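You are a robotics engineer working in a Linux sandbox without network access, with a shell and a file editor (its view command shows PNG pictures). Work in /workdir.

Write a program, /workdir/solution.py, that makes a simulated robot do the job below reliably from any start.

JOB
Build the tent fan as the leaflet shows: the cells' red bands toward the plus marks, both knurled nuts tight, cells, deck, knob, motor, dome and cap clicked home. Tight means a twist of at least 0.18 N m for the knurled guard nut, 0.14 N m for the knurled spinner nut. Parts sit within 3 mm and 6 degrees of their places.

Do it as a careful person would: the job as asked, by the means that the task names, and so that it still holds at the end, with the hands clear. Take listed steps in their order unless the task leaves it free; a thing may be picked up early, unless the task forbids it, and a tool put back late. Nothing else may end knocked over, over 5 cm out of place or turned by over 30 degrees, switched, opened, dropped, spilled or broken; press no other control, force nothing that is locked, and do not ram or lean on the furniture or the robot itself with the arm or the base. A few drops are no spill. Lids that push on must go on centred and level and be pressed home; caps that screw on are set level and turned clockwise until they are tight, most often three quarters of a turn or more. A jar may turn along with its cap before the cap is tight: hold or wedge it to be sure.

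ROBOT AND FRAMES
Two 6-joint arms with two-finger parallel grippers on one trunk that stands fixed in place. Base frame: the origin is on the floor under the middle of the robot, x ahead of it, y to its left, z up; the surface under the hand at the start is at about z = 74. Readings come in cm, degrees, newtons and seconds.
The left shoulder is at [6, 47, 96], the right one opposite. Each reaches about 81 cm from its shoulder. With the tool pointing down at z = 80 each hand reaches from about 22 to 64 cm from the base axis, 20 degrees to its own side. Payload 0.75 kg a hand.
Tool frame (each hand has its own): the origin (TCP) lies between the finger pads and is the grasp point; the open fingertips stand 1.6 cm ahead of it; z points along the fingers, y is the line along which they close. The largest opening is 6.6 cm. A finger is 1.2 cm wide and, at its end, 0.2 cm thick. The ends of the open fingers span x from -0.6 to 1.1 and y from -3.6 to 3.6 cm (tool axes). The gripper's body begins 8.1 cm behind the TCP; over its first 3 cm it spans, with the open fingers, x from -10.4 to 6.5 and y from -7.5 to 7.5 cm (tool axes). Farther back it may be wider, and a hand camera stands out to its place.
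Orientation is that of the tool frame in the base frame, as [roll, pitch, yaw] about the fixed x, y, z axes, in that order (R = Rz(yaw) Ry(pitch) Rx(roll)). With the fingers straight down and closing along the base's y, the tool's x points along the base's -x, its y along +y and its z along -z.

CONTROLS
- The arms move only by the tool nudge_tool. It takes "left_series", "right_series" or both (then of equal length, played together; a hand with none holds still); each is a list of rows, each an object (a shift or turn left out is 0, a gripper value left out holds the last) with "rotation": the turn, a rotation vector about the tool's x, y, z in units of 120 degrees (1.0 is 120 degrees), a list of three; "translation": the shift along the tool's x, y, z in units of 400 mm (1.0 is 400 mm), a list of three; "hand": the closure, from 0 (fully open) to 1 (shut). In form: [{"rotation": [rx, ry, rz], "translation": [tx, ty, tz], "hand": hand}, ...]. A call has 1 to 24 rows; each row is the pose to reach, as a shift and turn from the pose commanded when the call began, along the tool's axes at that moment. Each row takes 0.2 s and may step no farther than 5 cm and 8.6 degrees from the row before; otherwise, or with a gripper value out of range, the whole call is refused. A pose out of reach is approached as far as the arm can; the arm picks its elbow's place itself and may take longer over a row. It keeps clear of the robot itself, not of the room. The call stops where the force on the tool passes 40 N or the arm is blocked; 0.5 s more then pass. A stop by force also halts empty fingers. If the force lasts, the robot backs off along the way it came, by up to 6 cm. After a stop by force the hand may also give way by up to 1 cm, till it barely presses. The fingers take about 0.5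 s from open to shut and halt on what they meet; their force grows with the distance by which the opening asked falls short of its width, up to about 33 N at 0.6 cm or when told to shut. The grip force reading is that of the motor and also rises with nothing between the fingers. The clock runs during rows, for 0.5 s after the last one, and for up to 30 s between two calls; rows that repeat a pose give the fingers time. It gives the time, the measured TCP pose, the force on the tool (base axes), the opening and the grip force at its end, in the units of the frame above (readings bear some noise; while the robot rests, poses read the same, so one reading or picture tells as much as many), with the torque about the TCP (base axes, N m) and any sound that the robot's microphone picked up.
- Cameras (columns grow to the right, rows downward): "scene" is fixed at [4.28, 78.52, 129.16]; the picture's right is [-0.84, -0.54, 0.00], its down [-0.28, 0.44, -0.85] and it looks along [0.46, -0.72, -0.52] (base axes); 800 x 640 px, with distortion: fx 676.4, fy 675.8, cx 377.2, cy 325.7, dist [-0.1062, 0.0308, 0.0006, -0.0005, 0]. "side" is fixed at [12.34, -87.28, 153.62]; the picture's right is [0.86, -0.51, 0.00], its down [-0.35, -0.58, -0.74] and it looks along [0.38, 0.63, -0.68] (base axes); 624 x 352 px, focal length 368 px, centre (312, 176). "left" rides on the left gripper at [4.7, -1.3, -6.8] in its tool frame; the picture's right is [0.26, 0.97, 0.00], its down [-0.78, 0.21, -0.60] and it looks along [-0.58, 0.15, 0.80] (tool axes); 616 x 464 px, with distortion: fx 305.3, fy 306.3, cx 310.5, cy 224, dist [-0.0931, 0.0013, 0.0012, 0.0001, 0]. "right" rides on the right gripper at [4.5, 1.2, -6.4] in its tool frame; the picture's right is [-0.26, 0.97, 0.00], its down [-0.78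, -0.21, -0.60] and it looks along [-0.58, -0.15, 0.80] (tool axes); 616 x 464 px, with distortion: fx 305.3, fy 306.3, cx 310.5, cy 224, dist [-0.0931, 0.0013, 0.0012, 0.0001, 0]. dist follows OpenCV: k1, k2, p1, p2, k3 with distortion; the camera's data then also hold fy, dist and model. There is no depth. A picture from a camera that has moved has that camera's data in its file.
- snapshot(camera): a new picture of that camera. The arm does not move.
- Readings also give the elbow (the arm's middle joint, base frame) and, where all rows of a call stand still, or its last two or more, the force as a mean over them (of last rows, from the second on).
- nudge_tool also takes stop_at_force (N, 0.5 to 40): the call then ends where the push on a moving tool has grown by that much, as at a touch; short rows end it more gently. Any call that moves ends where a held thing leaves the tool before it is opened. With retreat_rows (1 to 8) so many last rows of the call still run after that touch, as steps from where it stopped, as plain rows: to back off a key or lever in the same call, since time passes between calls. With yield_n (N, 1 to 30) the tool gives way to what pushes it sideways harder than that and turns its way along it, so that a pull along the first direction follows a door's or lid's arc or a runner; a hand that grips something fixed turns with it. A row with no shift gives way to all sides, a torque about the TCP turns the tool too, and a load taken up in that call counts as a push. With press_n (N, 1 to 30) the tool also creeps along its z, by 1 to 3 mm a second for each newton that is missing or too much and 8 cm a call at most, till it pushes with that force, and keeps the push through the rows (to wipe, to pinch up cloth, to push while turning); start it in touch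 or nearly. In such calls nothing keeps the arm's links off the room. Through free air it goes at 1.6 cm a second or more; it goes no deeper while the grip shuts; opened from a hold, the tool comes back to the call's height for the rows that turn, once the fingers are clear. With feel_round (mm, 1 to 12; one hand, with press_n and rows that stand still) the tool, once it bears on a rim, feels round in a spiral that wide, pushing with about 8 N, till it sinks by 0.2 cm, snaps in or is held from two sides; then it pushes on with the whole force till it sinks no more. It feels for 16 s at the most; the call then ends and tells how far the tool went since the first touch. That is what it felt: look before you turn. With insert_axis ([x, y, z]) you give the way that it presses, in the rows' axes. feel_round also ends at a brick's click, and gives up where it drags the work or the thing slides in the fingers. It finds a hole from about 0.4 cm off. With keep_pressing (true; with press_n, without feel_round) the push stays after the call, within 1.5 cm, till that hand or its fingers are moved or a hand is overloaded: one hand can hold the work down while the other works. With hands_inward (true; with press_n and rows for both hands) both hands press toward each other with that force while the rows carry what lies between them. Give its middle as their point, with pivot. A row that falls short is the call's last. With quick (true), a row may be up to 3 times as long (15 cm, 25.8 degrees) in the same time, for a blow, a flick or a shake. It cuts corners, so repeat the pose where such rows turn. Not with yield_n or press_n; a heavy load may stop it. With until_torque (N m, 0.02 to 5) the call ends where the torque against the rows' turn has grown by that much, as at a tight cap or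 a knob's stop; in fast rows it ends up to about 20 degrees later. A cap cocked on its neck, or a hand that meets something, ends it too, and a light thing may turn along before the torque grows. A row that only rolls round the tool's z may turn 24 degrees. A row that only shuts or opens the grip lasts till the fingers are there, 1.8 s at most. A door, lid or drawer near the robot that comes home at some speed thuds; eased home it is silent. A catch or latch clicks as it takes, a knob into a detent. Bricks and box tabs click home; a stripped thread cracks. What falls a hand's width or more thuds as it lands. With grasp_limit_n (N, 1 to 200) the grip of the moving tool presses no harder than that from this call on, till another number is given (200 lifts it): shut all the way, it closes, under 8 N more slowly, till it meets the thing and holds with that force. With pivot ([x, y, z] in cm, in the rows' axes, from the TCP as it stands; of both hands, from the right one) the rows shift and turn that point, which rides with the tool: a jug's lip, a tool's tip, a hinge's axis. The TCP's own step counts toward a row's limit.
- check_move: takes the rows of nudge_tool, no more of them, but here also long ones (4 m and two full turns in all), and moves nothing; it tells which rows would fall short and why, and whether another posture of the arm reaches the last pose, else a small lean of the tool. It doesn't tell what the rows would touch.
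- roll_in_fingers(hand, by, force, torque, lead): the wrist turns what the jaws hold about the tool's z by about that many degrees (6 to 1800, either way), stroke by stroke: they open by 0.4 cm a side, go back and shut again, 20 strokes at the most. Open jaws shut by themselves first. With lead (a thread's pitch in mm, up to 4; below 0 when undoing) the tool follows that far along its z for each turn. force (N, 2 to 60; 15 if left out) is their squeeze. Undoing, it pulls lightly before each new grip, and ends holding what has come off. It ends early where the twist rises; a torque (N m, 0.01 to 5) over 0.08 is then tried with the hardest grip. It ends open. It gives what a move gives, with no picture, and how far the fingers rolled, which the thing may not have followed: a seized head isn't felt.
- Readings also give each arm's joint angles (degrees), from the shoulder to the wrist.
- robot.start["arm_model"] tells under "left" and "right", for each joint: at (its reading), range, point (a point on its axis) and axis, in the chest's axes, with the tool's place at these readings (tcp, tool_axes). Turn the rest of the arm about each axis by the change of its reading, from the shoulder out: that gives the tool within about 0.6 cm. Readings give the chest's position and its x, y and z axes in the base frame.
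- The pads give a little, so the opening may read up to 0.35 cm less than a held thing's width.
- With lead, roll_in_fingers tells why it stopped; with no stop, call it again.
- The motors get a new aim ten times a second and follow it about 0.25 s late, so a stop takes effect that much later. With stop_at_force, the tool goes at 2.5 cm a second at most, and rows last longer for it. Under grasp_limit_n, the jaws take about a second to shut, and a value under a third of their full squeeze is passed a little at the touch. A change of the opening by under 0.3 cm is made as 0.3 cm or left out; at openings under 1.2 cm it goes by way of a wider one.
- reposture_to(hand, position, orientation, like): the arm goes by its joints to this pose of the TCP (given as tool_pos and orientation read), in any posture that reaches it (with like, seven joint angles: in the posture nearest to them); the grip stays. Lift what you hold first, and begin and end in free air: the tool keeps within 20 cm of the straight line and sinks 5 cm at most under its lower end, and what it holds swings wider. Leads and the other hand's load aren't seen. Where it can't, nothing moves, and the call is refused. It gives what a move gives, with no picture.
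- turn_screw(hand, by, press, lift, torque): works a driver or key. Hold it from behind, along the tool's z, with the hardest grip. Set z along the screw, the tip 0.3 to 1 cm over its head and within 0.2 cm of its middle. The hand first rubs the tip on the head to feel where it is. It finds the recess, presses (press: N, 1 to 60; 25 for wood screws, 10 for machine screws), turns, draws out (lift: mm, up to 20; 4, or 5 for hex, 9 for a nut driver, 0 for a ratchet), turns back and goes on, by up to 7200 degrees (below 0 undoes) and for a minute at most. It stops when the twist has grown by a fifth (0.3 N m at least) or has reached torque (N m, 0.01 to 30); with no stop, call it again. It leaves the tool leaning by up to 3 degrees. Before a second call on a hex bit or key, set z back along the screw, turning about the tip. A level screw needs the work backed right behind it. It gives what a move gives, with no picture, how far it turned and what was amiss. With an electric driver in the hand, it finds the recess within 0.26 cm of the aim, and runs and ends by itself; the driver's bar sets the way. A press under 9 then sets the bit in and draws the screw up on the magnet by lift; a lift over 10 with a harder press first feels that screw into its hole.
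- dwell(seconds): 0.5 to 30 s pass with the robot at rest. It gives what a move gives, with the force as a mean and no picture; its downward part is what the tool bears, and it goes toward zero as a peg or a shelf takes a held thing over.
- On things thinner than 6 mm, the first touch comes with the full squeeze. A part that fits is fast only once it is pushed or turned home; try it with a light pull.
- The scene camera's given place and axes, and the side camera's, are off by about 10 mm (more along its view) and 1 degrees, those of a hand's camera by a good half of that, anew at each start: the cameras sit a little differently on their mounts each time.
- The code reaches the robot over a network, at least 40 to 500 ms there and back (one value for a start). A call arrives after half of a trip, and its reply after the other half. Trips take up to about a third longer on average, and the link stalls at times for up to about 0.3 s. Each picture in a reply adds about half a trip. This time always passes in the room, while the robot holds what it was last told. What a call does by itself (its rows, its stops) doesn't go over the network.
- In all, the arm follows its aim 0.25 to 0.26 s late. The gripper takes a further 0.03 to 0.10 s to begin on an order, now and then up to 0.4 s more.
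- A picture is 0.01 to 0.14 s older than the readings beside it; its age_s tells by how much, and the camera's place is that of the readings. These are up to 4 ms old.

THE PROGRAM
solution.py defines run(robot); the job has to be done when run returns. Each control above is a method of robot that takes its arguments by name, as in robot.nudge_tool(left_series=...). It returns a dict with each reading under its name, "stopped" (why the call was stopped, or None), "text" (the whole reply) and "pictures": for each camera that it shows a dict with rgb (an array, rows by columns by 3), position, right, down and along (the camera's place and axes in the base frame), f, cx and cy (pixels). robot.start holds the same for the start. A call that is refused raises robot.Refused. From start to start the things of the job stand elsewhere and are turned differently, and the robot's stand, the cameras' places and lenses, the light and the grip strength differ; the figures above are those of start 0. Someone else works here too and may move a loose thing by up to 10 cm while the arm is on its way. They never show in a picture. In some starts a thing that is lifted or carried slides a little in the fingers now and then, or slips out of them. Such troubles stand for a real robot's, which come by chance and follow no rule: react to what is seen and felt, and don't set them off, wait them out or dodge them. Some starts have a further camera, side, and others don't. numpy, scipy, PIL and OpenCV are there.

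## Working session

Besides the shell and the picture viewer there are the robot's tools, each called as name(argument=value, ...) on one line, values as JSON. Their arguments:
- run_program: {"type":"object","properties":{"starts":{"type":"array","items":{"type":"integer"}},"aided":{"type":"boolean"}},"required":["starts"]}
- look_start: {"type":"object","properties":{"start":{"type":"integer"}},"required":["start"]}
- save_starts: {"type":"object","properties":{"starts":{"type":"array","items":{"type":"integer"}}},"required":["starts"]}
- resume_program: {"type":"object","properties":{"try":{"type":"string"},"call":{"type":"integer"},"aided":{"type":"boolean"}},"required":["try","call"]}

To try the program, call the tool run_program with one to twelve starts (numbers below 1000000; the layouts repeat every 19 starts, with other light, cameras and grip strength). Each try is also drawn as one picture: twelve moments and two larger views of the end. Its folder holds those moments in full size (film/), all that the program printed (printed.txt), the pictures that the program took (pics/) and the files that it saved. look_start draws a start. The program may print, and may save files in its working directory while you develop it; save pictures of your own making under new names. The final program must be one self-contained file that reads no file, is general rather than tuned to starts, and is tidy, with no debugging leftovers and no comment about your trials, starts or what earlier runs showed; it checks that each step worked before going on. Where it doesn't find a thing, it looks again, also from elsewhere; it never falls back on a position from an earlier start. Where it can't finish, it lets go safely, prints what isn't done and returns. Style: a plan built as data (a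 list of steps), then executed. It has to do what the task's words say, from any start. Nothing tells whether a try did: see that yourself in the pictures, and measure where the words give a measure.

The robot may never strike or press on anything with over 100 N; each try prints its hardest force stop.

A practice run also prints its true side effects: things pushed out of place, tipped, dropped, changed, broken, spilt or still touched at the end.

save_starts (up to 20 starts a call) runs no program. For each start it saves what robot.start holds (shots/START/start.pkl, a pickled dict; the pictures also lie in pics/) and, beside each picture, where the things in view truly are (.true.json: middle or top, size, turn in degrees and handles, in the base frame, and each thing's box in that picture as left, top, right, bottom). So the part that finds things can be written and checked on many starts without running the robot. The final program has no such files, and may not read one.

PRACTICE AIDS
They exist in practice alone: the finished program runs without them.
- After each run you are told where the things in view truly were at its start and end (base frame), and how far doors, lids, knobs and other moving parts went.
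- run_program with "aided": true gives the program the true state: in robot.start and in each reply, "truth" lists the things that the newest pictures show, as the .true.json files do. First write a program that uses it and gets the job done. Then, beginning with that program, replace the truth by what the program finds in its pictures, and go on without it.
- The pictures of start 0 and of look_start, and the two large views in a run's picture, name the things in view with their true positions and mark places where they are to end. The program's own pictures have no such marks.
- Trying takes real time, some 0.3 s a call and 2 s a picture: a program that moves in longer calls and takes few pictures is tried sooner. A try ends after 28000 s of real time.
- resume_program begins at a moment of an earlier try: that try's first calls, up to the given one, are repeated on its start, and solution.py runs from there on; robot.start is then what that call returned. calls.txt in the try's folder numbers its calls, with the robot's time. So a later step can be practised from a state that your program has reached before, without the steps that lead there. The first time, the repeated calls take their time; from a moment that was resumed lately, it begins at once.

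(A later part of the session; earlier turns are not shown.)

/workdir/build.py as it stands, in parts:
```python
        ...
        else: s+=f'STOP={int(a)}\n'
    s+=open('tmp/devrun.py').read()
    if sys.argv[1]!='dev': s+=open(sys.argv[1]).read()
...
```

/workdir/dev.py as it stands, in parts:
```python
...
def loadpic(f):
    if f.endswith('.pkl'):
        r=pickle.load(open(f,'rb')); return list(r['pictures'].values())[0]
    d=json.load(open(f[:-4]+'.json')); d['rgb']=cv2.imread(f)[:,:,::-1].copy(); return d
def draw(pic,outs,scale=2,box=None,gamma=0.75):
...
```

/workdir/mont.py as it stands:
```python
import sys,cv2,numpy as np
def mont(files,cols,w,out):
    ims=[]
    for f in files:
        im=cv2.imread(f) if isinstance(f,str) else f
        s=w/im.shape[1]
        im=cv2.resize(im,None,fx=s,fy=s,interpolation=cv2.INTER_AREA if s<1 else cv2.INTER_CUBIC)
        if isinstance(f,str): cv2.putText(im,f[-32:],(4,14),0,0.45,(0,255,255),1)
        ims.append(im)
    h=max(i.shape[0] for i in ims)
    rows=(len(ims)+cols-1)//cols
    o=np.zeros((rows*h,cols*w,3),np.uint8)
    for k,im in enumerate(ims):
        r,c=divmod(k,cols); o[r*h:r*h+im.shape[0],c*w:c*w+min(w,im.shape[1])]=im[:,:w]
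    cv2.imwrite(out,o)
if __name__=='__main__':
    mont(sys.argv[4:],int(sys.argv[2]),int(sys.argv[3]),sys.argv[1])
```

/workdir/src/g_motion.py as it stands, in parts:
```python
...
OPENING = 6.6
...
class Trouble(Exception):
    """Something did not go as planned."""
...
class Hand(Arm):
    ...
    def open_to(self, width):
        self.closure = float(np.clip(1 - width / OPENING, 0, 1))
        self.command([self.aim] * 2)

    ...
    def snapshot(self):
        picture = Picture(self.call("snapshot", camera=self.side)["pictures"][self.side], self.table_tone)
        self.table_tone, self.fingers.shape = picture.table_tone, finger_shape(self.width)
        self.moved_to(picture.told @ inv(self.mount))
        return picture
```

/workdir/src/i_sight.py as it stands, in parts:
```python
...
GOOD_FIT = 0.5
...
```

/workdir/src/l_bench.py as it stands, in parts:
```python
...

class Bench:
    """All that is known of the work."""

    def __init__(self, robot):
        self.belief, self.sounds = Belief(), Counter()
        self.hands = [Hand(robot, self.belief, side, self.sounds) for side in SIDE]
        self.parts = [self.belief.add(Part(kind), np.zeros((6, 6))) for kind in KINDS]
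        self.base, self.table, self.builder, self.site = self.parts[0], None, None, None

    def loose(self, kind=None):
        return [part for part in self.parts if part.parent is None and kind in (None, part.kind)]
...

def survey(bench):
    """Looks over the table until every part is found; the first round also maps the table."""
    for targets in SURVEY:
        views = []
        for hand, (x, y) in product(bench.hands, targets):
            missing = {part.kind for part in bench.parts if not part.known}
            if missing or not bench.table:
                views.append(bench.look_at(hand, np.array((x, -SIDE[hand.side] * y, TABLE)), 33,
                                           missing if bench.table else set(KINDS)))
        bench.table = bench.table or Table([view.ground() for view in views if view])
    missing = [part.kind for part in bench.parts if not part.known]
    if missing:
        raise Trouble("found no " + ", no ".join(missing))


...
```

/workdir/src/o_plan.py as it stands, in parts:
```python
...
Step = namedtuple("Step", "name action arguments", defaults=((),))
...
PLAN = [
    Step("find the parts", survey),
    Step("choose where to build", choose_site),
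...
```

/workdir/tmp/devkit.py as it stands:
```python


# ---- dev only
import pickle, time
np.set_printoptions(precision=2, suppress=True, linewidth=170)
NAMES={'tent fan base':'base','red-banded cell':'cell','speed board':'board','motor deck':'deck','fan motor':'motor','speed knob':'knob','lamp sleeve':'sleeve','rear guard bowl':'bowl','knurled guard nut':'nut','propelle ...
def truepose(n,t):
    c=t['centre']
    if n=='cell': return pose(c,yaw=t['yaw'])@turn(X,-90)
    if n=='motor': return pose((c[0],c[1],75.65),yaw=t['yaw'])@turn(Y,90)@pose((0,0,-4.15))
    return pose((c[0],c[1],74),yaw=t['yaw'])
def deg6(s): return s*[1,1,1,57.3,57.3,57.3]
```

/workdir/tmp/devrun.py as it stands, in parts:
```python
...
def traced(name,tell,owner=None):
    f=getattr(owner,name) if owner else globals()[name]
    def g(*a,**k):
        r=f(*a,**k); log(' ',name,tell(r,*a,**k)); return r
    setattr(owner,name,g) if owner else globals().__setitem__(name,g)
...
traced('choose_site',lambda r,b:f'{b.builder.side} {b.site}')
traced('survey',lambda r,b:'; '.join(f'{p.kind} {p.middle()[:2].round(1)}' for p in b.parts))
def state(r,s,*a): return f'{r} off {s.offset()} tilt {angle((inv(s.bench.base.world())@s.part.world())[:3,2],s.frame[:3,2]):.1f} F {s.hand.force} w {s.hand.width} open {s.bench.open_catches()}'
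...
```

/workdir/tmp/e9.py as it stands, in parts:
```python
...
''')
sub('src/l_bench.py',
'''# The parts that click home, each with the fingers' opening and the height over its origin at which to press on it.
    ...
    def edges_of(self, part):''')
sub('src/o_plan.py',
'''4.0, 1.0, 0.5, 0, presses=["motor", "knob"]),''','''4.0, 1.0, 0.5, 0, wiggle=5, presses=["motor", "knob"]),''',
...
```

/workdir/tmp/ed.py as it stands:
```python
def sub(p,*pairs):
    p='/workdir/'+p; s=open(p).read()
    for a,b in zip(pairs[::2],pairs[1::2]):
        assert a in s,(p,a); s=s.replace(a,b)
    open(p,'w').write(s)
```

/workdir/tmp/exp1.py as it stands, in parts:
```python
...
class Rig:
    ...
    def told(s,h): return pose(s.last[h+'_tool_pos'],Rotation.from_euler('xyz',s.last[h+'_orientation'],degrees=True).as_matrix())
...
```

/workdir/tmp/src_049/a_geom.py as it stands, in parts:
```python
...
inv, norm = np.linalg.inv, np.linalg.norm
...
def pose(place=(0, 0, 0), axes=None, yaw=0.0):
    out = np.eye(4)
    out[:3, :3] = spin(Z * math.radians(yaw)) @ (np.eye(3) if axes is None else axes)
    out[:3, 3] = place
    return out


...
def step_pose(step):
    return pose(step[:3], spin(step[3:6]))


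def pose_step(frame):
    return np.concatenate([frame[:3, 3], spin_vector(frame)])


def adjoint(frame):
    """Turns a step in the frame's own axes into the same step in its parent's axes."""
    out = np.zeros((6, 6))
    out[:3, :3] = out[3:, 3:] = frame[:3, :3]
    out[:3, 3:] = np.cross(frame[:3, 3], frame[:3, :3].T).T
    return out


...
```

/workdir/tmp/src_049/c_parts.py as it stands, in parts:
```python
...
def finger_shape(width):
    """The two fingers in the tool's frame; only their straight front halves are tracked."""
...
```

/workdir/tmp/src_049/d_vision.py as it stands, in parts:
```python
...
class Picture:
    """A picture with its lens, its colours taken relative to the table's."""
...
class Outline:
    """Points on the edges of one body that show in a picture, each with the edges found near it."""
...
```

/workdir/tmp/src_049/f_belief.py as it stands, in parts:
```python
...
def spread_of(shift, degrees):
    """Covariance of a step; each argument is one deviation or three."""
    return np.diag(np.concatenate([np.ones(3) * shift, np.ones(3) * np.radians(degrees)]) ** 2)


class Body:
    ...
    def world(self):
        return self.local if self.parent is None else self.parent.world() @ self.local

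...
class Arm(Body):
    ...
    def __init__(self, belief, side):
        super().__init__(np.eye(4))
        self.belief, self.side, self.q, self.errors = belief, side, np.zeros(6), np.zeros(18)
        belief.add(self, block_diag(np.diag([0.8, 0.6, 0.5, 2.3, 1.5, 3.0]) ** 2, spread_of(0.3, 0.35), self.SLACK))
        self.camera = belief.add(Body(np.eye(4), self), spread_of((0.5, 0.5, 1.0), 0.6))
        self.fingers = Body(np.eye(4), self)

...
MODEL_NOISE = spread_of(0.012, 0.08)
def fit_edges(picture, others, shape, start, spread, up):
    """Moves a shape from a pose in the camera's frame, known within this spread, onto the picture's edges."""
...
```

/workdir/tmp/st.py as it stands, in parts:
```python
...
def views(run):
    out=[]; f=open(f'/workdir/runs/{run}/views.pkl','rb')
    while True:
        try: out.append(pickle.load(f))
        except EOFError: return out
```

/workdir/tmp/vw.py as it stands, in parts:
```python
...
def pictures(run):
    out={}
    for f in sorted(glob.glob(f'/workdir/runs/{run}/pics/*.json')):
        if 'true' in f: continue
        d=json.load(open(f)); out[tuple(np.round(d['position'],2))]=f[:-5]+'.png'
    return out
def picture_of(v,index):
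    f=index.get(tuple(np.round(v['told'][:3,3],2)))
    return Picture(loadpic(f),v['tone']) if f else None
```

View /workdir/tmp/m.png

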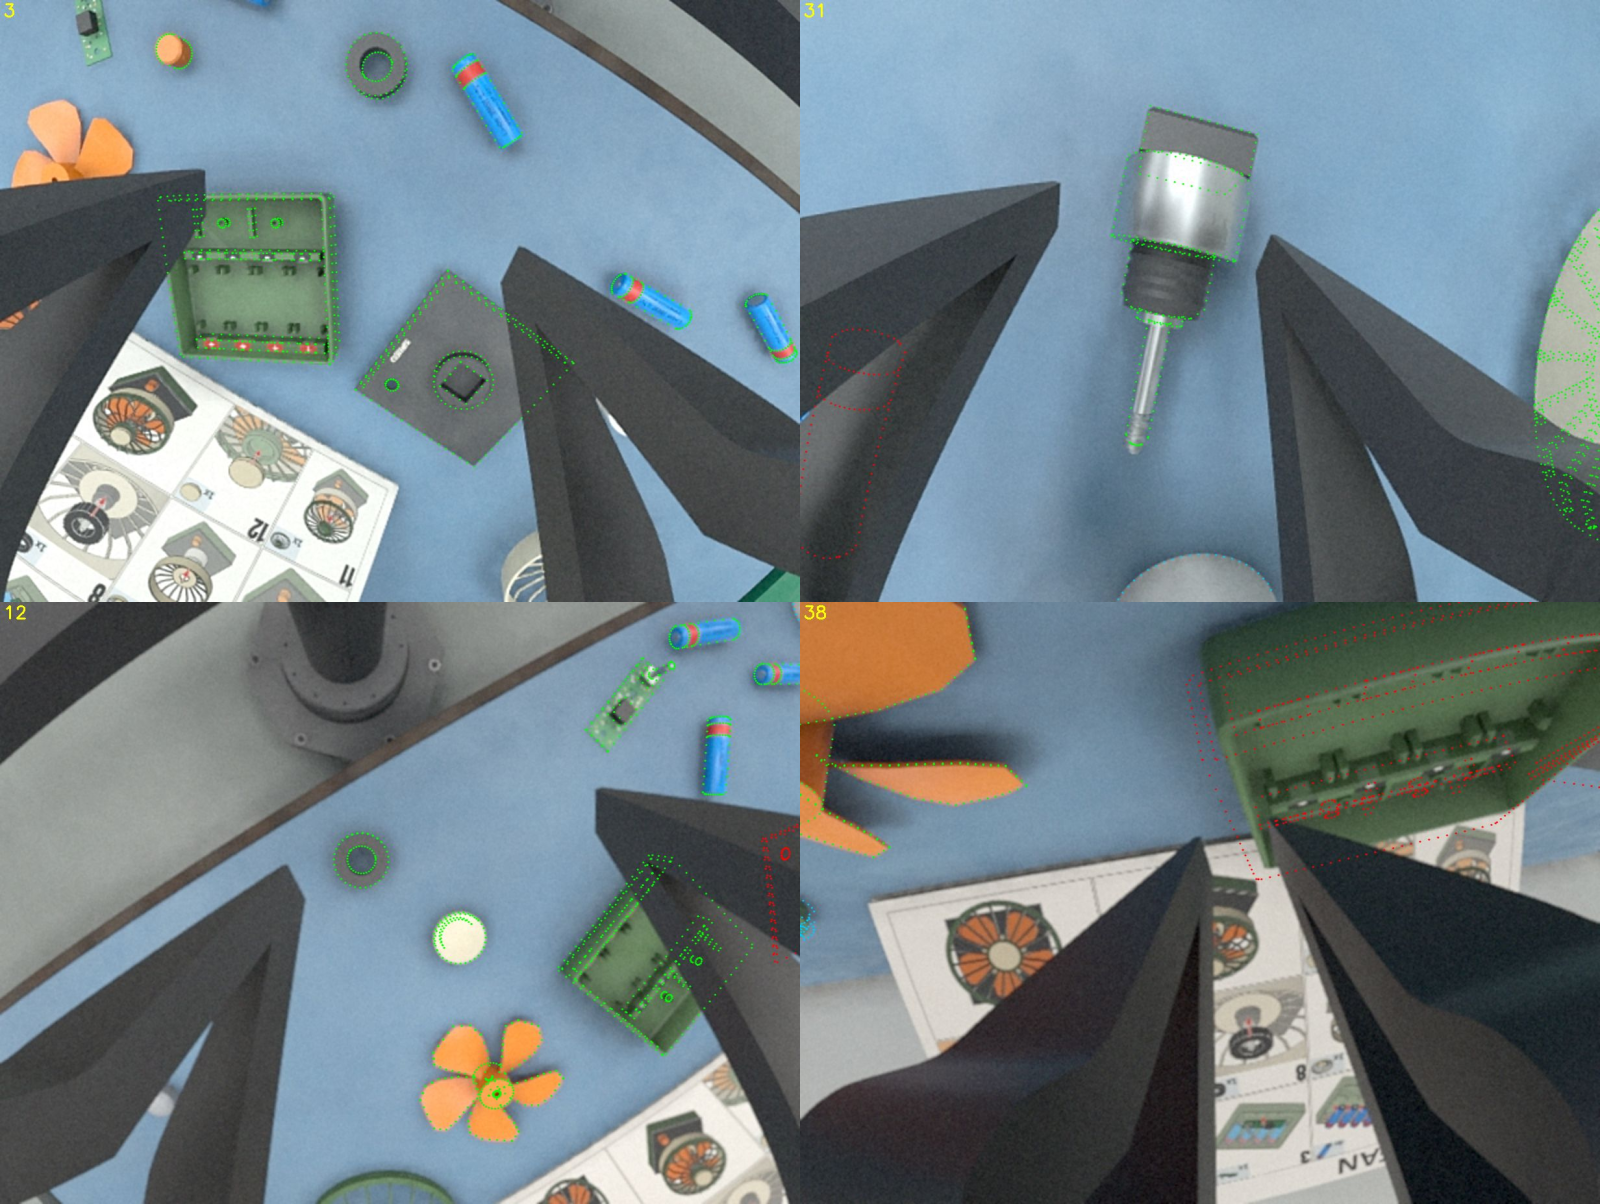

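```bash
cd /workdir && cat src/d_vision.py; cat tmp/st.py
```

```text
# ---------------------------------------------------------------- pictures and edge fitting

OPPONENT = np.array([[1 / 3, 1 / 3, 1 / 3], [0.5, 0, -0.5], [-0.25, 0.5, -0.25]], np.float32)
TONES, LEEWAY = np.hsplit(np.array(list(COLOURS.values())), 2)
DARK_LIFT = 12.0


class Picture:
    """A picture with its lens, its colours taken relative to the table's."""

    def __init__(self, data, table_tone=None):
        self.rgb = data["rgb"].astype(np.float32)
        self.size = np.array(self.rgb.shape[1::-1])
        self.focal = np.array([data["f"], data.get("fy", data["f"])], float)
        self.centre = np.array([data["cx"], data["cy"]], float)
        self.dist = np.array(data.get("dist", np.zeros(5)), float)
        u, _, vt = np.linalg.svd(np.array([data["right"], data["down"], data["along"]], float).T)
        self.told = pose(data["position"], u @ vt)
        tones = self.tones(self.rgb[::4, ::4].reshape(-1, 3), 0.0)
        bluish = tones[(np.abs(tones - (5.0, -0.2, 0.025)) < (0.7, 0.12, 0.05)).all(1)]
        enough = len(bluish) > len(tones) / 12 or table_tone is None
        self.table_tone = np.median(bluish if len(bluish) else tones, axis=0) if enough else table_tone

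    def tones(self, rgb, reference=None):
        reference = self.table_tone if reference is None else reference
        return np.log(np.maximum(rgb, 0) + DARK_LIFT) @ OPPONENT.T - reference

    def project(self, points):
        x, y = (points[..., :2] / np.maximum(points[..., 2:], 0.1)).T
        k1, k2, p1, p2, _ = self.dist
        r2 = np.minimum(x * x + y * y, 3.0)
        gain = 1 + r2 * (k1 + k2 * r2)
        bent = np.stack([x * gain + 2 * p1 * x * y + p2 * (r2 + 2 * x * x),
                         y * gain + 2 * p2 * x * y + p1 * (r2 + 2 * y * y)]).T
        return bent * self.focal + self.centre

    def rays(self, pixels):
        pixels = np.asarray(pixels, float).reshape(-1, 2)
        rays = np.column_stack([(pixels - self.centre) / self.focal, np.ones(len(pixels))])
        for _ in range(8):
            rays[:, :2] += (pixels - self.project(rays)) / self.focal * 1.1
        return rays

    def inside(self, pixels, margin=0):
        return ((pixels > margin) & (pixels < self.size - 1 - margin)).all(-1)

    def sample(self, pixels):
        return cv2.remap(self.rgb, pixels.astype(np.float32), None, cv2.INTER_CUBIC, borderMode=cv2.BORDER_REPLICATE)


def tone_misfit(tones, paint, shade=0.0):
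    """Squared distance of colours from those of a paint."""
    return (((tones - TONES[paint] - np.multiply.outer(shade, X)) / LEEWAY[paint]) ** 2).sum(-1)


class Outline:
    """Points on the edges of one body that show in a picture, each with the edges found near it."""

    def __init__(self, picture, bodies, index, up, reach, spacing=3.0):
        self.picture, (shape, frame) = picture, bodies[index]
        shown, (a, b, one, other) = shape.facing(frame), shape.edges.T
        edges = np.flatnonzero((shown[one] != shown[other]) | (shown[one] & shape.sharp))
        ends = carry(frame, shape.points)
        edges = edges[np.minimum(ends[a[edges], 2], ends[b[edges], 2]) > 1.0]
        flat = picture.project(ends)
        lengths = np.minimum(norm(flat[a[edges]] - flat[b[edges]], axis=1), 600) + 1e-9
        marks = np.arange(spacing / 2, lengths.sum(), max(spacing, lengths.sum() / 900))
        which = np.searchsorted(np.cumsum(lengths), marks)
        share = ((np.cumsum(lengths)[which] - marks) / lengths[which])[:, None]
        start, end = shape.points[a[edges[which]]], shape.points[b[edges[which]]]
        points = start + share * (end - start)
        seen = carry(frame, points)
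        pixels = picture.project(seen)
        along = picture.project(carry(frame, points + 0.01 * (end - start))) - pixels
        across = along[:, ::-1] * (1, -1) / np.maximum(norm(along, axis=1, keepdims=True), 1e-9)
        beside = pixels[:, None] + np.array([-2.4, -0.5, 0.5, 2.4])[:, None] * across[:, None]
        depth, paint, normal, owner = (v.reshape(len(pixels), 4, *v.shape[1:])
                                       for v in cast(picture.rays(beside), bodies))
        shade = np.where(owner < 0, 0.0, 0.3 * (normal @ up - 1))
        tone = TONES[paint] + shade[..., None] * X
        own = (owner[:, 1:3] == index) & (np.abs(depth[:, 1:3] - seen[:, 2:]) < 0.35)
        change = norm(np.diff(tone, axis=1), axis=2)
        foot = (shown[one] != shown[other])[edges[which]] & (np.abs(depth[:, 1] - depth[:, 2]) < 0.3)
        clean = np.where(paint[:, 1] != paint[:, 2], (paint[:, 0] == paint[:, 1]) & (paint[:, 2] == paint[:, 3]),
                         (change[:, 0] < 0.08) & (change[:, 1] > 0.17) & (change[:, 2] < 0.08) & ~foot)
        keep = (picture.inside(pixels, 5) & own.any(1) & clean & (depth.min(1) > seen[:, 2] - 0.8)
                & (depth[:, 1:3].min(1) > seen[:, 2] - 0.35))
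        self.points, self.pixels, self.across = points[keep], pixels[keep], across[keep]
        self.paint, self.shade, self.own = paint[keep, 1:3], shade[keep, 1:3], own[keep]
        self.count, self.clearness = len(self.points), np.where(self.paint[:, 0] == self.paint[:, 1], 0.25, 1.0)
        self.offsets, self.worth, self.brighter = np.zeros((3, self.count, 5))
        if self.count and reach:
            self.search(reach)

    def search(self, reach):
        picture, rows = self.picture, np.arange(self.count)[:, None]
        steps = np.arange(-2 * int(reach + 4), 2 * int(reach + 4) + 1) / 2
        lines = self.pixels[:, None] + steps[:, None] * self.across[:, None]
        along = (self.across[:, ::-1] * (1, -1))[:, None]
        profile = sum(picture.sample(lines + k * along) for k in (-1.1, 0, 1.1)) / 3
        slope = np.gradient(cv2.GaussianBlur(profile, (7, 1), 1.1), 0.5, axis=1)
        strength = norm(slope, axis=2)
        mid, before, after = strength[:, 5:-5], strength[:, 4:-6], strength[:, 6:-4]
        left = picture.tones((profile[:, :-10] + profile[:, 1:-9]) / 2)
        right = picture.tones((profile[:, 10:] + profile[:, 9:-1]) / 2)
        worst = np.where(self.own, 9.0, 4.5)
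        misfit = sum(np.minimum(tone_misfit(tones, self.paint[:, [k]], self.shade[:, [k]]), worst[:, [k]])
                     for k, tones in enumerate((left, right)))
        expected = TONES[self.paint[:, 1]] - TONES[self.paint[:, 0]] + np.diff(self.shade) * X
        weights = np.where((self.paint[:, :1] == self.paint[:, 1:]), 1.0, (0.4, 1.6, 1.6))
        expected, found = (expected * weights)[:, None], (right - left) * weights[:, None]
        agreement = (expected * found).sum(2) / (norm(expected, axis=2) * norm(found, axis=2) + 1e-6)
        agreement[(self.paint == PAINT["steel"]).any(1) & (self.paint != PAINT["black"]).all(1)] = 0.7
        contrast = mid / (profile[:, 5:-5].mean(2) + 40.0)
        worth = (np.exp(-misfit / 5) * np.clip(agreement + 0.1, 0, 1) * contrast ** 2 / (contrast ** 2 + 0.06 ** 2)
                 * ((mid >= before) & (mid > after)))
        best = np.argsort(-worth, axis=1)[:, :5]
        # Each edge is placed along the colour direction that shading and shadows disturb least.
        sides = [profile[rows, best + k] for k in (0, 10)]
        spread = 36.0 * np.eye(3) + sum(0.03 * side[..., None] * side[..., None, :] for side in sides)
        direction = np.linalg.solve(spread, (sides[1] - sides[0])[..., None])
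        near = (slope[rows[..., None], best[..., None] + np.arange(1, 10)] @ direction)[..., 0]
        peak = np.argmax(near[..., 1:-1], axis=2)[..., None]
        before, mid, after = (np.take_along_axis(near, peak + k, 2)[..., 0] for k in range(3))
        finer = np.clip(0.25 * (before - after) / np.minimum(before - 2 * mid + after, -1e-9), -0.25, 0.25)
        self.offsets = steps[best + 2 + peak[..., 0]] + finer
        self.worth, self.brighter = worth[rows, best], np.tanh(3 * (right - left)[rows, best, 0])

    def moved(self, frame):
        """How far each point lies across its edge from where it was sampled."""
        return ((self.picture.project(carry(frame, self.points)) - self.pixels) * self.across).sum(1)

    def pull(self, frame, blur, bloom=0.0):
        """Misfit, weight and brighter side of each point, the edges weighted by their nearness."""
        off = self.offsets + bloom * self.brighter - self.moved(frame)[:, None]
        weight = self.worth * np.exp(-0.5 * (off / blur) ** 2)
        total = weight.sum(1) + 1e-12
        return (weight * off).sum(1) / total, total / (total + 0.06), (weight * self.brighter).sum(1) / total

    def slopes(self, frame):
        """Derivatives of moved() by a step of the body in its own axes."""
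        seen = carry(frame, self.points)
        flat = self.picture.project(seen)
        by_shift = np.stack([((self.picture.project(seen + 1e-3 * axis) - flat) * self.across).sum(1) / 1e-3
                             for axis in frame[:3, :3].T], 1)
        return np.hstack([by_shift, np.cross(self.points, by_shift)])

# load a checkpoint offline
from dev import *
use(globals()); exec(open('/workdir/tmp/devkit.py').read()); exec(open('/workdir/tmp/devkit2.py').read().split('def checkpoint')[0])
import glob
def state(run,step):
    f=glob.glob(f'/workdir/runs/{run}/state_*_{step}.bin')[0]; return loads(open(f,'rb').read(),None)[0]
def views(run):
    out=[]; f=open(f'/workdir/runs/{run}/views.pkl','rb')
    while True:
        try: out.append(pickle.load(f))
        except EOFError: return out
```

```bash
cd /workdir && cat tmp/vw.py | head -40; ls runs/051_start61/pics | head -8; cat dev.py | head -40
```

```text
# offline access to recorded views
from st import *
def pictures(run):
    out={}
    for f in sorted(glob.glob(f'/workdir/runs/{run}/pics/*.json')):
        if 'true' in f: continue
        d=json.load(open(f)); out[tuple(np.round(d['position'],2))]=f[:-5]+'.png'
    return out
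def picture_of(v,index):
    f=index.get(tuple(np.round(v['told'][:3,3],2)))
    return Picture(loadpic(f),v['tone']) if f else None
000_left.json
000_left.png
000_right.json
000_right.png
000_scene.json
000_scene.png
000_side.json
000_side.png
import sys, os, pickle, glob, json, time
import numpy as np, cv2
sys.path.insert(0,'/workdir')
from mont import mont
np.set_printoptions(precision=2, suppress=True, linewidth=170)
def source(letters='abcdefghijklmno'):
    return ''.join(open(f).read() for f in sorted(glob.glob('/workdir/src/?_*.py')) if os.path.basename(f)[0] in letters)
def use(g,letters='abcdefghijklmno'):
    for f in sorted(glob.glob('/workdir/src/?_*.py')):
        if os.path.basename(f)[0] in letters: exec(compile(open(f).read(),f,'exec'),g)
def loadpic(f):
    if f.endswith('.pkl'):
        r=pickle.load(open(f,'rb')); return list(r['pictures'].values())[0]
    d=json.load(open(f[:-4]+'.json')); d['rgb']=cv2.imread(f)[:,:,::-1].copy(); return d
def draw(pic,outs,scale=2,box=None,gamma=0.75):
    im=cv2.resize((255*(pic.rgb[:,:,::-1]/255)**gamma).astype(np.uint8),None,fx=scale,fy=scale,interpolation=cv2.INTER_CUBIC)
    allp=[]
    for o,fr in outs:
        if not o.count: continue
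        px=pic.project(o.points@fr[:3,:3].T+fr[:3,3]); r,w,_=o.pull(fr,0.8); allp.append(px)
        for p,ww in zip(px,w):
            c=(0,255,0) if ww>0.5 else (0,0,255)
            cv2.circle(im,tuple(((p+0.5)*scale*16-8).astype(int)),14,c,-1,cv2.LINE_AA,4)
    if box and allp:
        P=np.concatenate(allp); c=(P.min(0)+P.max(0))/2*scale; h=int(((P.max(0)-P.min(0)).max()/2+box)*scale)
        im=cv2.getRectSubPix(im,(2*h,2*h),tuple(np.round(c)))
    return im
```

```bash
cd /workdir && cat > tmp/fin3.py <<'E'
from vw import *
ims=[]
for spec in sys.argv[1:]:
    run,side=spec.split(':'); idx=pictures(run); V=[v for v in views(run) if v['side']==side]
    B=state(run,0); h=[h for h in B.hands if h.side==side][0]
    rng=np.random.default_rng(0)
    for v in V[:4:3]:
        pic=picture_of(v,idx); shape=finger_shape(v['width']); up=v['cam'][2,:3]
        used=pose_step(inv(h.mount)@inv(v['tool']))
        res=[]
        for k in range(14):
            s=np.r_[rng.normal(size=3)*(0.4,0.4,0.7)*(k>0),0,0,0]; cam=h.mount@step_pose(s); A=adjoint(cam)
            f=fit_edges(pic,[],shape,inv(cam),A@spread_of((0.5,0.5,1.0),0.6)@A.T,up); st=pose_step(inv(h.mount)@inv(f.frame))
            res.append((f.share,st,f))
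        print(spec,v['n'],'used',used[:3],np.degrees(used[3:]),'first %.2f'%res[0][0])
        res.sort(key=lambda r:-r[0])
        print('    best %.2f'%res[0][0],res[0][1][:3],np.degrees(res[0][1][3:]),'shares',np.array([r[0] for r in res]))
    fr=res[0][2].frame
    ims.append(cv2.resize(draw(pic,[(Outline(pic,[(shape,fr)],0,up,3),fr)]),(900,678),interpolation=cv2.INTER_AREA))
cv2.imwrite('/workdir/tmp/m.png',np.vstack([np.hstack(ims[k:k+2]) for k in range(0,len(ims)//2*2,2)][:2]))
E
cd tmp && ../py fin3.py 051_start61:right 051_start61:left 045_start26:right 045_start24:left 051_start52:left 051_start59:right 051_start68:left
```

```text
051_start61:right 12 used [-0.37 -0.12  0.03] [ 0.38 -1.38  1.89] first 0.60
    best 0.90 [-0.81 -0.38  0.96] [-0.02 -0.33  0.61] shares [0.9  0.9  0.9  0.9  0.9  0.64 0.64 0.61 0.6  0.59 0.57 0.56 0.28 0.26]
051_start61:right 18 used [-0.35 -0.13  0.04] [ 0.37 -1.53  1.9 ] first 0.70
    best 0.82 [-0.8  -0.38  0.96] [-0.02 -0.43  0.59] shares [0.82 0.82 0.82 0.82 0.82 0.82 0.7  0.52 0.42 0.35 0.3  0.28 0.21 0.19]
051_start61:left 3 used [-0.79 -0.12  0.21] [-0.44  0.39  0.13] first 0.69
    best 0.85 [-0.6   0.54 -1.81] [-0.38 -0.2   0.58] shares [0.85 0.76 0.76 0.76 0.75 0.75 0.75 0.7  0.69 0.69 0.69 0.58 0.55 0.5 ]
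051_start61:left 9 used [-0.78 -0.13  0.21] [-0.49  0.39  0.13] first 0.77
    best 0.87 [-0.58  0.54 -1.8 ] [-0.39 -0.27  0.55] shares [0.87 0.87 0.87 0.77 0.77 0.77 0.77 0.61 0.59 0.57 0.42 0.41 0.41 0.4 ]Traceback (most recent call last):
  File "/workdir/tmp/fin3.py", line 13, in <module>
    f=fit_edges(pic,[],shape,inv(cam),A@spread_of((0.5,0.5,1.0),0.6)@A.T,up); st=pose_step(inv(h.mount)@inv(f.frame))
  File "/workdir/src/f_belief.py", line 138, in fit_edges
    outline = Outline(picture, [(shape, frame), *others], 0, up, 0, spacing=8.0)
  File "/workdir/src/d_vision.py", line 66, in __init__
    flat = picture.project(ends)
           ^^^^^^^^^^^^^^^
AttributeError: 'NoneType' object has no attribute 'project'
```

View /workdir/tmp/m.png

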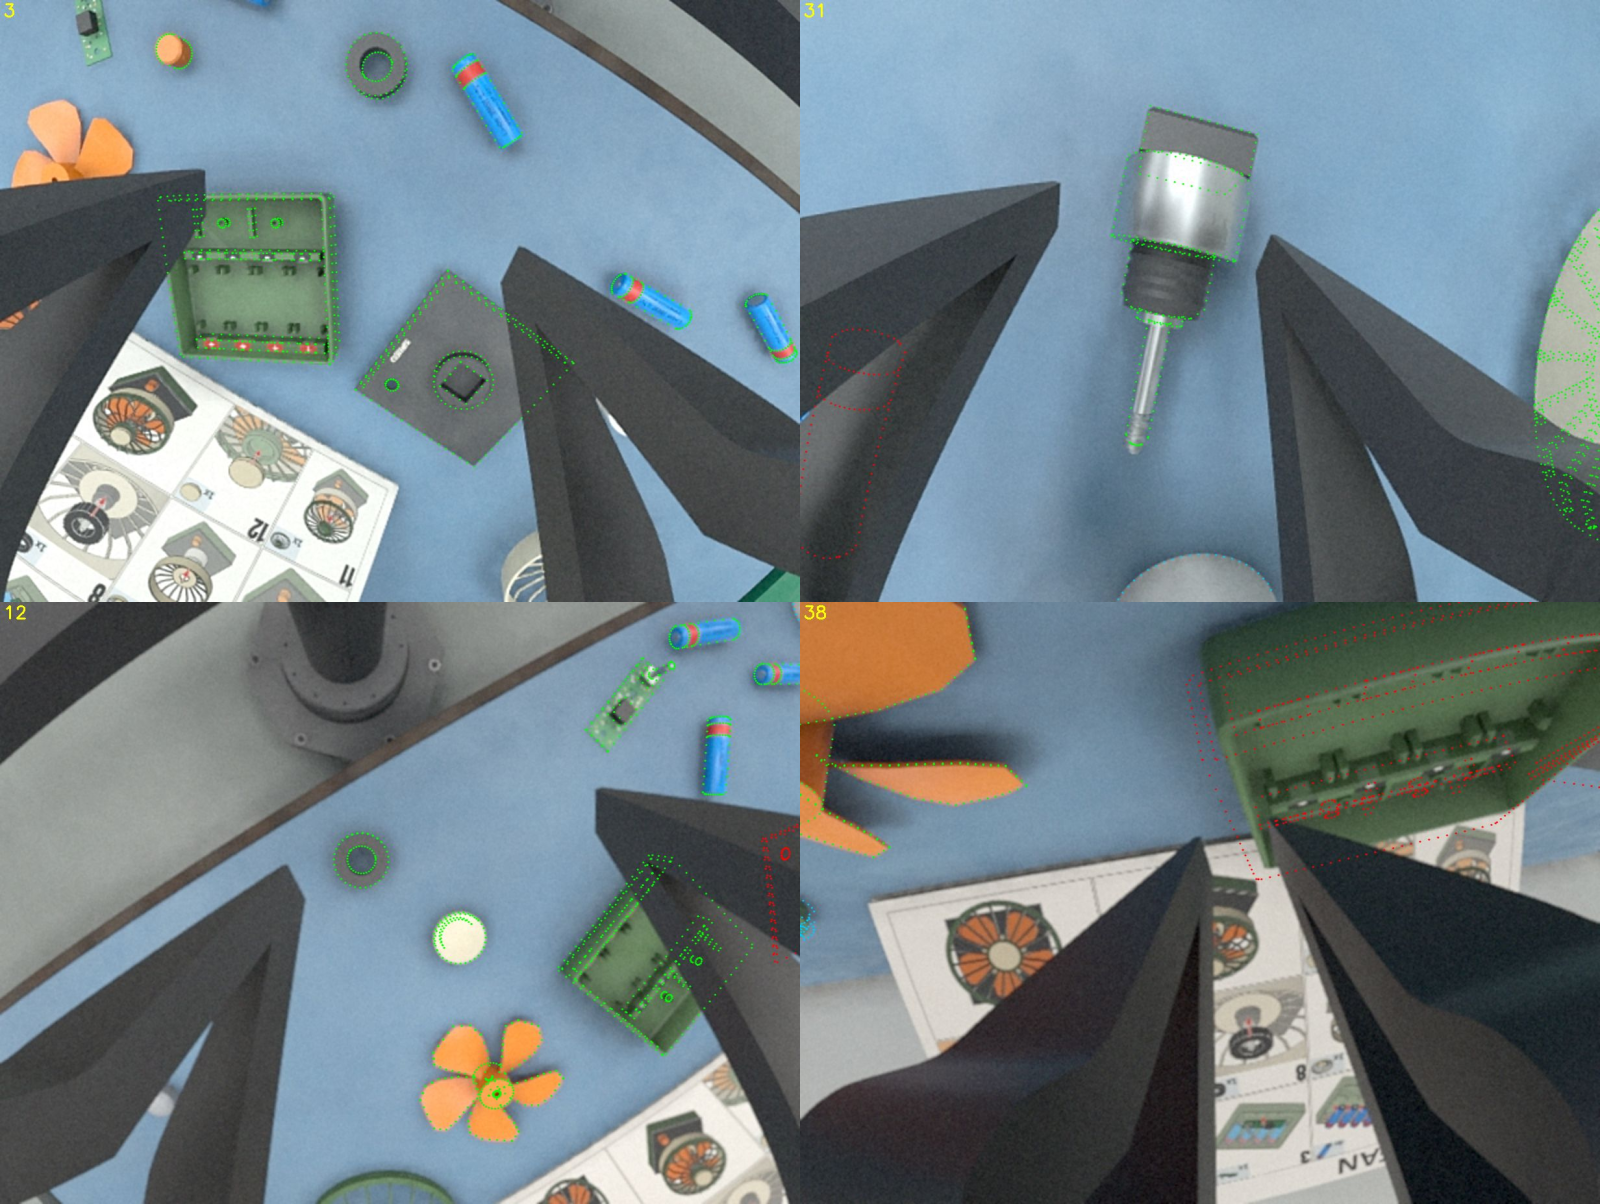

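```bash
cd /workdir && ls shots | tr '\n' ' '; cat > tmp/fin4.py <<'E'
from vw import *
from multiprocessing import Pool
GRID_=list(product((-0.7,0,0.7),(-0.7,0,0.7),(-1.7,-0.55,0.55,1.7)))
def job(a):
    run,side=a
    B=state(run,0); h=[h for h in B.hands if h.side==side][0]
    pic=Picture(loadpic(f'/workdir/runs/{run}/pics/000_{side}.png')); shape=finger_shape(h.width); up=pic.told[2,:3]
    res=[]; t=time.time()
    for s in GRID_:
        cam=h.mount@pose(s); A=adjoint(cam)
        f=fit_edges(pic,[],shape,inv(cam),A@spread_of((0.3,0.3,0.5),0.5)@A.T,up); res.append((f.share,pose_step(inv(h.mount)@inv(f.frame)),f.count))
    res.sort(key=lambda r:-r[0]); same=[norm((r[1]-res[0][1])[:3])<0.15 for r in res]
    v=[v for v in views(run) if v['side']==side][-1]; used=pose_step(inv(h.mount)@inv(v['tool']))
    return f"{run} {side[0]} best {res[0][0]:.2f} {res[0][1][:3]} {np.degrees(res[0][1][3:])} x{sum(same)} next {res[same.index(False)][0]:.2f} used-best {(used-res[0][1])[:3]} {time.time()-t:.0f}s"
runs={}
for d in sorted(glob.glob('/workdir/runs/049_start*')+glob.glob('/workdir/runs/051_start*')): runs[d.split('start')[1]]=os.path.basename(d)
with Pool(2) as p:
    for l in p.imap(job,[(r,s) for r in runs.values() for s in ('left','right')]): print(l)
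E
cd tmp && ../py fin4.py
```

```text
0 1 10 11 12 13 14 15 16 17 18 2 3 4 5 6 7 8 9 049_start41 l best 0.82 [-0.14  0.22  0.33] [-0.19 -0.34 -0.54] x19 next 0.74 used-best [ 0.01 -0.   -0.01] 2s
049_start41 r best 0.78 [-0.06 -0.04 -0.34] [-0.01  0.1   0.23] x17 next 0.77 used-best [ 0.   -0.01 -0.01] 2s
049_start44 l best 0.77 [0.01 0.2  0.12] [ 0.11  0.06 -0.5 ] x16 next 0.66 used-best [ 0.01  0.01 -0.01] 2s
049_start44 r best 0.84 [-0.39 -0.02  0.1 ] [ 0.06 -0.27  0.18] x17 next 0.78 used-best [ 0.03 -0.   -0.  ] 2s
049_start46 l best 0.79 [ 0.35  0.06 -0.21] [ 0.15 -0.02 -0.38] x15 next 0.75 used-best [ 0.01  0.   -0.01] 2s
049_start46 r best 0.89 [-0.56 -0.14  0.41] [-0.28 -0.31 -0.41] x15 next 0.81 used-best [ 0.01 -0.    0.  ] 2s
051_start47 l best 0.86 [-0.37 -0.06  0.54] [-0.1  -0.32 -0.03] x12 next 0.83 used-best [-0.01 -0.01  0.01] 1s
051_start47 r best 0.81 [-0.72 -0.02 -1.97] [-0.72 -0.27  0.02] x8 next 0.81 used-best [-0.03 -0.02  0.02] 2s
051_start50 l best 0.84 [-0.62  0.38 -1.25] [-0.31 -0.36  0.14] x6 next 0.78 used-best [ 0.24 -0.16  0.56] 1s
051_start50 r best 0.83 [-0.06 -0.16  0.35] [-0.43  0.1   0.22] x22 next 0.78 used-best [ 0.02 -0.01  0.  ] 2s
049_start51 l best 0.83 [ 0.14 -0.01  0.5 ] [-0.3   0.    0.06] x13 next 0.78 used-best [ 0.01 -0.01  0.01] 1s
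049_start51 r best 0.86 [-0.19  0.19  0.48] [-0.11  0.03 -0.04] x14 next 0.80 used-best [-0.01  0.01 -0.02] 1s
051_start52 l best 0.80 [0.83 0.07 1.  ] [ 0.25  0.46 -0.14] x7 next 0.67 used-best [-0.1   0.2  -1.54] 1s
051_start52 r best 0.83 [ 0.26  0.12 -0.07] [-0.13 -0.01 -0.21] x13 next 0.78 used-best [ 0.01 -0.   -0.  ] 1s
051_start53 l best 0.79 [ 0.38  0.62 -0.87] [-0.34  0.34  0.7 ] x9 next 0.75 used-best [ 0.   -0.    0.01] 1s
051_start53 r best 0.85 [-0.24 -0.54  0.21] [-0.01 -0.35  0.99] x16 next 0.78 used-best [ 0.03  0.   -0.01] 2s
049_start55 l best 0.87 [ 0.44  0.59 -1.17] [-0.15  0.01 -0.37] x11 next 0.79 used-best [-0.01 -0.01  0.  ] 2s
049_start55 r best 0.82 [-0.39 -0.17  0.2 ] [-0.19  0.17  0.31] x17 next 0.76 used-best [-0.03 -0.01  0.01] 2s
051_start56 l best 0.86 [-0.73  0.81 -0.13] [-0.18  0.13  0.2 ] x5 next 0.82 used-best [-0.02 -0.   -0.  ] 2s
051_start56 r best 0.87 [ 0.02 -0.66  0.37] [-0.19 -0.25 -0.56] x12 next 0.83 used-best [ 0.02 -0.   -0.02] 2s
049_start58 l best 0.82 [-0.02 -0.67 -1.02] [-0.12  0.35  0.34] x12 next 0.80 used-best [-0.02 -0.01  0.  ] 2s
049_start58 r best 0.80 [ 0.27 -0.16 -0.04] [-0.32 -0.47  0.21] x10 next 0.78 used-best [ 0.01 -0.   -0.01] 2s
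051_start59 l best 0.86 [-0.57 -0.01 -0.2 ] [ 0.44  0.21 -0.12] x12 next 0.81 used-best [-0.05  0.   -0.  ] 2s
051_start59 r best 0.89 [-0.05 -0.16 -2.04] [-1.08 -0.07 -0.02] x13 next 0.81 used-best [-0.35 -0.15  0.7 ] 2s
051_start57 l best 0.86 [-0.03  0.19  0.46] [-0.41 -0.49  0.17] x17 next 0.81 used-best [ 0.   -0.   -0.01] 2s
051_start57 r best 0.84 [ 0.39  0.22 -0.21] [-0.2  -0.15 -0.76] x14 next 0.79 used-best [ 0.04 -0.01  0.02] 2s
051_start61 l best 0.89 [-0.57  0.54 -1.8 ] [-0.37 -0.33  0.58] x6 next 0.82 used-best [-0.19 -0.66  2.01] 2s
051_start61 r best 0.89 [-0.82 -0.39  0.97] [-0.04 -0.29  0.62] x9 next 0.75 used-best [ 0.4   0.28 -0.93] 2s
051_start62 l best 0.89 [-0.28  0.18 -0.02] [ 0.65  0.17 -0.15] x17 next 0.82 used-best [-0.02 -0.   -0.  ] 2s
051_start62 r best 0.72 [-0.24  0.43 -0.73] [ 0.07 -0.16  0.26] x10 next 0.67 used-best [ 0.   -0.01  0.01] 2s
051_start64 l best 0.80 [-0.75  0.25 -0.55] [-0.39 -0.14  0.1 ] x6 next 0.77 used-best [ 0.28 -0.16  0.58] 2s
051_start64 r best 0.85 [-0.05  0.28  0.75] [ 0.02 -0.25  0.25] x10 next 0.81 used-best [ 0.01  0.01 -0.02] 2s
051_start67 l best 0.87 [-0.49  0.02 -0.06] [ 0.61 -0.27  0.34] x16 next 0.81 used-best [-0.02 -0.01  0.01] 2s
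051_start67 r best 0.87 [-0.36  0.31  0.28] [ 0.41 -0.42  0.29] x19 next 0.82 used-best [ 0.01 -0.01  0.01] 2s
051_start68 l best 0.83 [0.04 0.15 0.47] [0.11 0.16 0.  ] x17 next 0.77 used-best [ 0.02  0.01 -0.02] 2s
051_start68 r best 0.85 [ 0.29 -0.38  0.44] [-0.31  0.78 -0.55] x7 next 0.80 used-best [-0.03 -0.   -0.01] 2s
```

```bash
cd /workdir && cat > tmp/e10.py <<'E'
from ed import sub
sub('src/f_belief.py','spread_of((0.5, 0.5, 1.0), 0.6))','spread_of(0.06, 0.3))')
sub('src/l_bench.py',
'''def survey(bench):''','''def find_camera(hand):
    """Sees how the camera sits on the hand: of many fits of the fingers, the one that holds best at three openings."""
    shots, turning = [], adjoint(hand.mount)
    for width in (1.8, 4.2, OPENING):
        hand.open_to(width)
        shots.append((hand.snapshot(), [], hand.fingers.shape))

    def fit(shot, frame, spread):
        return fit_edges(*shot, frame, spread, hand.camera.world()[2, :3])
    guesses = [fit(shot, inv(hand.mount @ pose(error)), turning @ spread_of((0.3, 0.3, 0.5), 0.5) @ turning.T).frame
               for shot, error in product(shots[1:], MOUNT_ERRORS)]
    shares = [np.mean([fit(shot, guess, MODEL_NOISE).share for shot in shots]) for guess in guesses]
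    if max(shares) < GOOD_FIT:
        raise Trouble(f"the {hand.side} camera does not show the fingers")
    hand.camera.local = inv(guesses[np.argmax(shares)])


def find_cameras(bench):
    for hand in bench.hands:
        find_camera(hand)


def survey(bench):''',
'''

class Bench:''','''# Guesses of how far a camera sits from its given place, along its own axes.
MOUNT_ERRORS = list(product((-1.05, -0.35, 0.35, 1.05), (-0.75, 0, 0.75), (-2.2, -1.1, 0, 1.1, 2.2)))


class Bench:''')
sub('src/o_plan.py','''    Step("find the parts", survey),''','''    Step("see how the cameras sit", find_cameras),
    Step("find the parts", survey),''')
sub('tmp/devrun.py',"traced('survey'","traced('find_camera',lambda r,h:f'{h.side} {pose_step(inv(h.mount)@h.camera.local)[:3]}')\ntraced('survey'")
E
(cd tmp && ../py e10.py) && ./py build.py dev; a=$(grep "===== 10" runs/051_start50/log.txt | awk '{print $1}'); tmp/lg.sh 51 50 $a 760 140 | grep -v -E "hover|land|line_up False|descend" | grep -v -E "see . fin:[0-9./]+ *$" | sed -E 's/fin:[0-9.]+\/[0-9]+ //' | awk '/see/{c++; if(c>1) next} !/see/{c=0} {print}' | head -70
```

```text
 488 see l deck:0.88/249 knob:0.89/41 
 488 settle knob [-0.05 -0.01 -0.05] tilt 1.8
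 488 ===== 10 fit the motor 719 s
 488 find motor
 491 see l deck:0.92/66 base:0.88/43 moto:0.82/92 cell!2.0
 491 pick motor left at [53.66 28.03 75.62] tilt 0 q [ 22. 45. 80. 1. 55. -10.]
 501 shut 200 w 3.13
 503 see l moto*:0.62/271 
 503 plug 0 222233333444455654443333222222
 503 put motor at [54.82 14.95 75.63] w 3.13
 507 see l moto*:0.59/284 
 513 find motor
 516 see l deck:0.63/65 base:0.87/71 moto:0.83/103 
 516 pick motor left at [52.52 17.9 75.53] tilt 37 q [ 25. 45. 89. 57. 27. -66.]
 524 see l prop:0.49/12 
 527 shut 200 w 3.16
 529 see l moto*:0.63/327 
 529 plug 15 111121111011123222233332211111
 529 put motor at [46. 24.02 74.21] w 3.16
 532 see l moto*:0.74/339 
 538 find motor
 541 see l moto:0.91/77 
 541 pick motor left at [45.81 23.87 78.15] tilt 0 q [30. 39. 90. 2. 51. 10.]
 551 shut 200 w 3.16
 553 see l moto*:0.69/365 
 553 plug 21 221111101111111111233343222222
 556 see l moto*:0.67/347 deck:0.91/200 
 570 line_up True off [-0. 0.02 1.32] tilt 0.3 F 1.6 w 3.16 open 0
 577 roll 5 q6 -23 T 0.18 F 15.6 w 3.16 
 578 roll -10 q6 -17 T -0.44 F 15.9 w 3.16 
 579 roll 5 q6 -19 T 0.01 F 17.2 w 3.16 
 579 ease False off [ 0.07 -0.08 0.62] tilt 0.3 F 17.2 w 3.16 open 0
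 579 sink False off [ 0.07 -0.08 0.62] tilt 0.3 F 17.2 w 3.16 open 0
 583 see l moto*:0.68/351 deck:0.91/233 
 589 line_up True off [-0.01 -0.01 1.44] tilt 0.4 F 0.2 w 3.16 open 0
 597 roll 5 q6 -25 T 0.16 F 16.4 w 3.16 
 598 roll -10 q6 -19 T -0.42 F 16.3 w 3.16 
 599 roll 5 q6 -20 T 0.03 F 18.9 w 3.16 
 599 ease False off [ 0.06 -0.14 0.58] tilt 0.7 F 18.9 w 3.16 open 0
 599 sink False off [ 0.06 -0.14 0.58] tilt 0.7 F 18.9 w 3.16 open 0
 603 see l moto*:0.68/358 deck:0.91/238 
 625 line_up True off [0.06 0.02 1.39] tilt 0.2 F 2.5 w 3.16 open 0
 633 roll 5 q6 -25 T 0.1 F 12.3 w 3.16 
 634 roll -10 q6 -20 T -0.52 F 14.4 w 3.16 
 635 roll 5 q6 -20 T 0.04 F 15.9 w 3.16 
 635 ease False off [-0.05 -0.06 0.57] tilt 0.1 F 15.9 w 3.16 open 0
 635 sink False off [-0.05 -0.06 0.57] tilt 0.1 F 15.9 w 3.16 open 0
 639 see l moto*:0.70/361 deck:0.92/194 
 645 line_up True off [ 0. -0.11 1.42] tilt 0.5 F 2.0 w 3.16 open 0
 653 roll 5 q6 -28 T 0.54 F 18.3 w 3.16 
 654 roll -10 q6 -23 T -0.26 F 16.5 w 3.16 
 655 roll 5 q6 -25 T 0.22 F 20.1 w 3.16 
 655 ease False off [ 0.18 -0.06 0.59] tilt 0.9 F 20.1 w 3.16 open 0
 655 sink False off [ 0.18 -0.06 0.59] tilt 0.9 F 20.1 w 3.16 open 0
 659 see l moto*:0.66/359 deck:0.91/201 
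 665 line_up True off [ 0.03 -0.09 1.47] tilt 0.8 F 1.6 w 3.16 open 0
 672 roll 5 q6 -29 T 0.41 F 12.6 w 3.16 
 673 roll -10 q6 -23 T -0.12 F 11.9 w 3.16 
 673 ease True off [ 0.05 -0.07 0.68] tilt 0.7 F 11.9 w 3.16 open 0
 679 roll 5 q6 -27 T 0.17 F 18.6 w 3.16 
 680 ## stopped in row 3 (left hand): the force on the tool passed its limit at 40 N (the readings are from after the stop); the commanded
 680 roll -10 q6 -27 T -0.05 F 5.3 w 3.16 stopped in row 3 (left hand): the force on the tool passed its limit at 40 N (the readings are fro
 681 roll 5 q6 -29 T 0.45 F 4.2 w 3.16 
 681 ease False off [ 0.06 -0.12 0.71] tilt 0.8 F 4.2 w 3.16 open 0
 681 sink False off [ 0.06 -0.12 0.71] tilt 0.8 F 4.2 w 3.16 open 0
 685 see l moto*:0.67/367 deck:0.92/196 
 691 line_up True off [0.08 0. 1.34] tilt 0.3 F 2.5 w 3.16 open 0
 698 roll 5 q6 -27 T 0.24 F 15.8 w 3.16 
 699 roll -10 q6 -22 T -0.43 F 17.3 w 3.16 
 700 roll 5 q6 -24 T 0.03 F 18.5 w 3.16 
```

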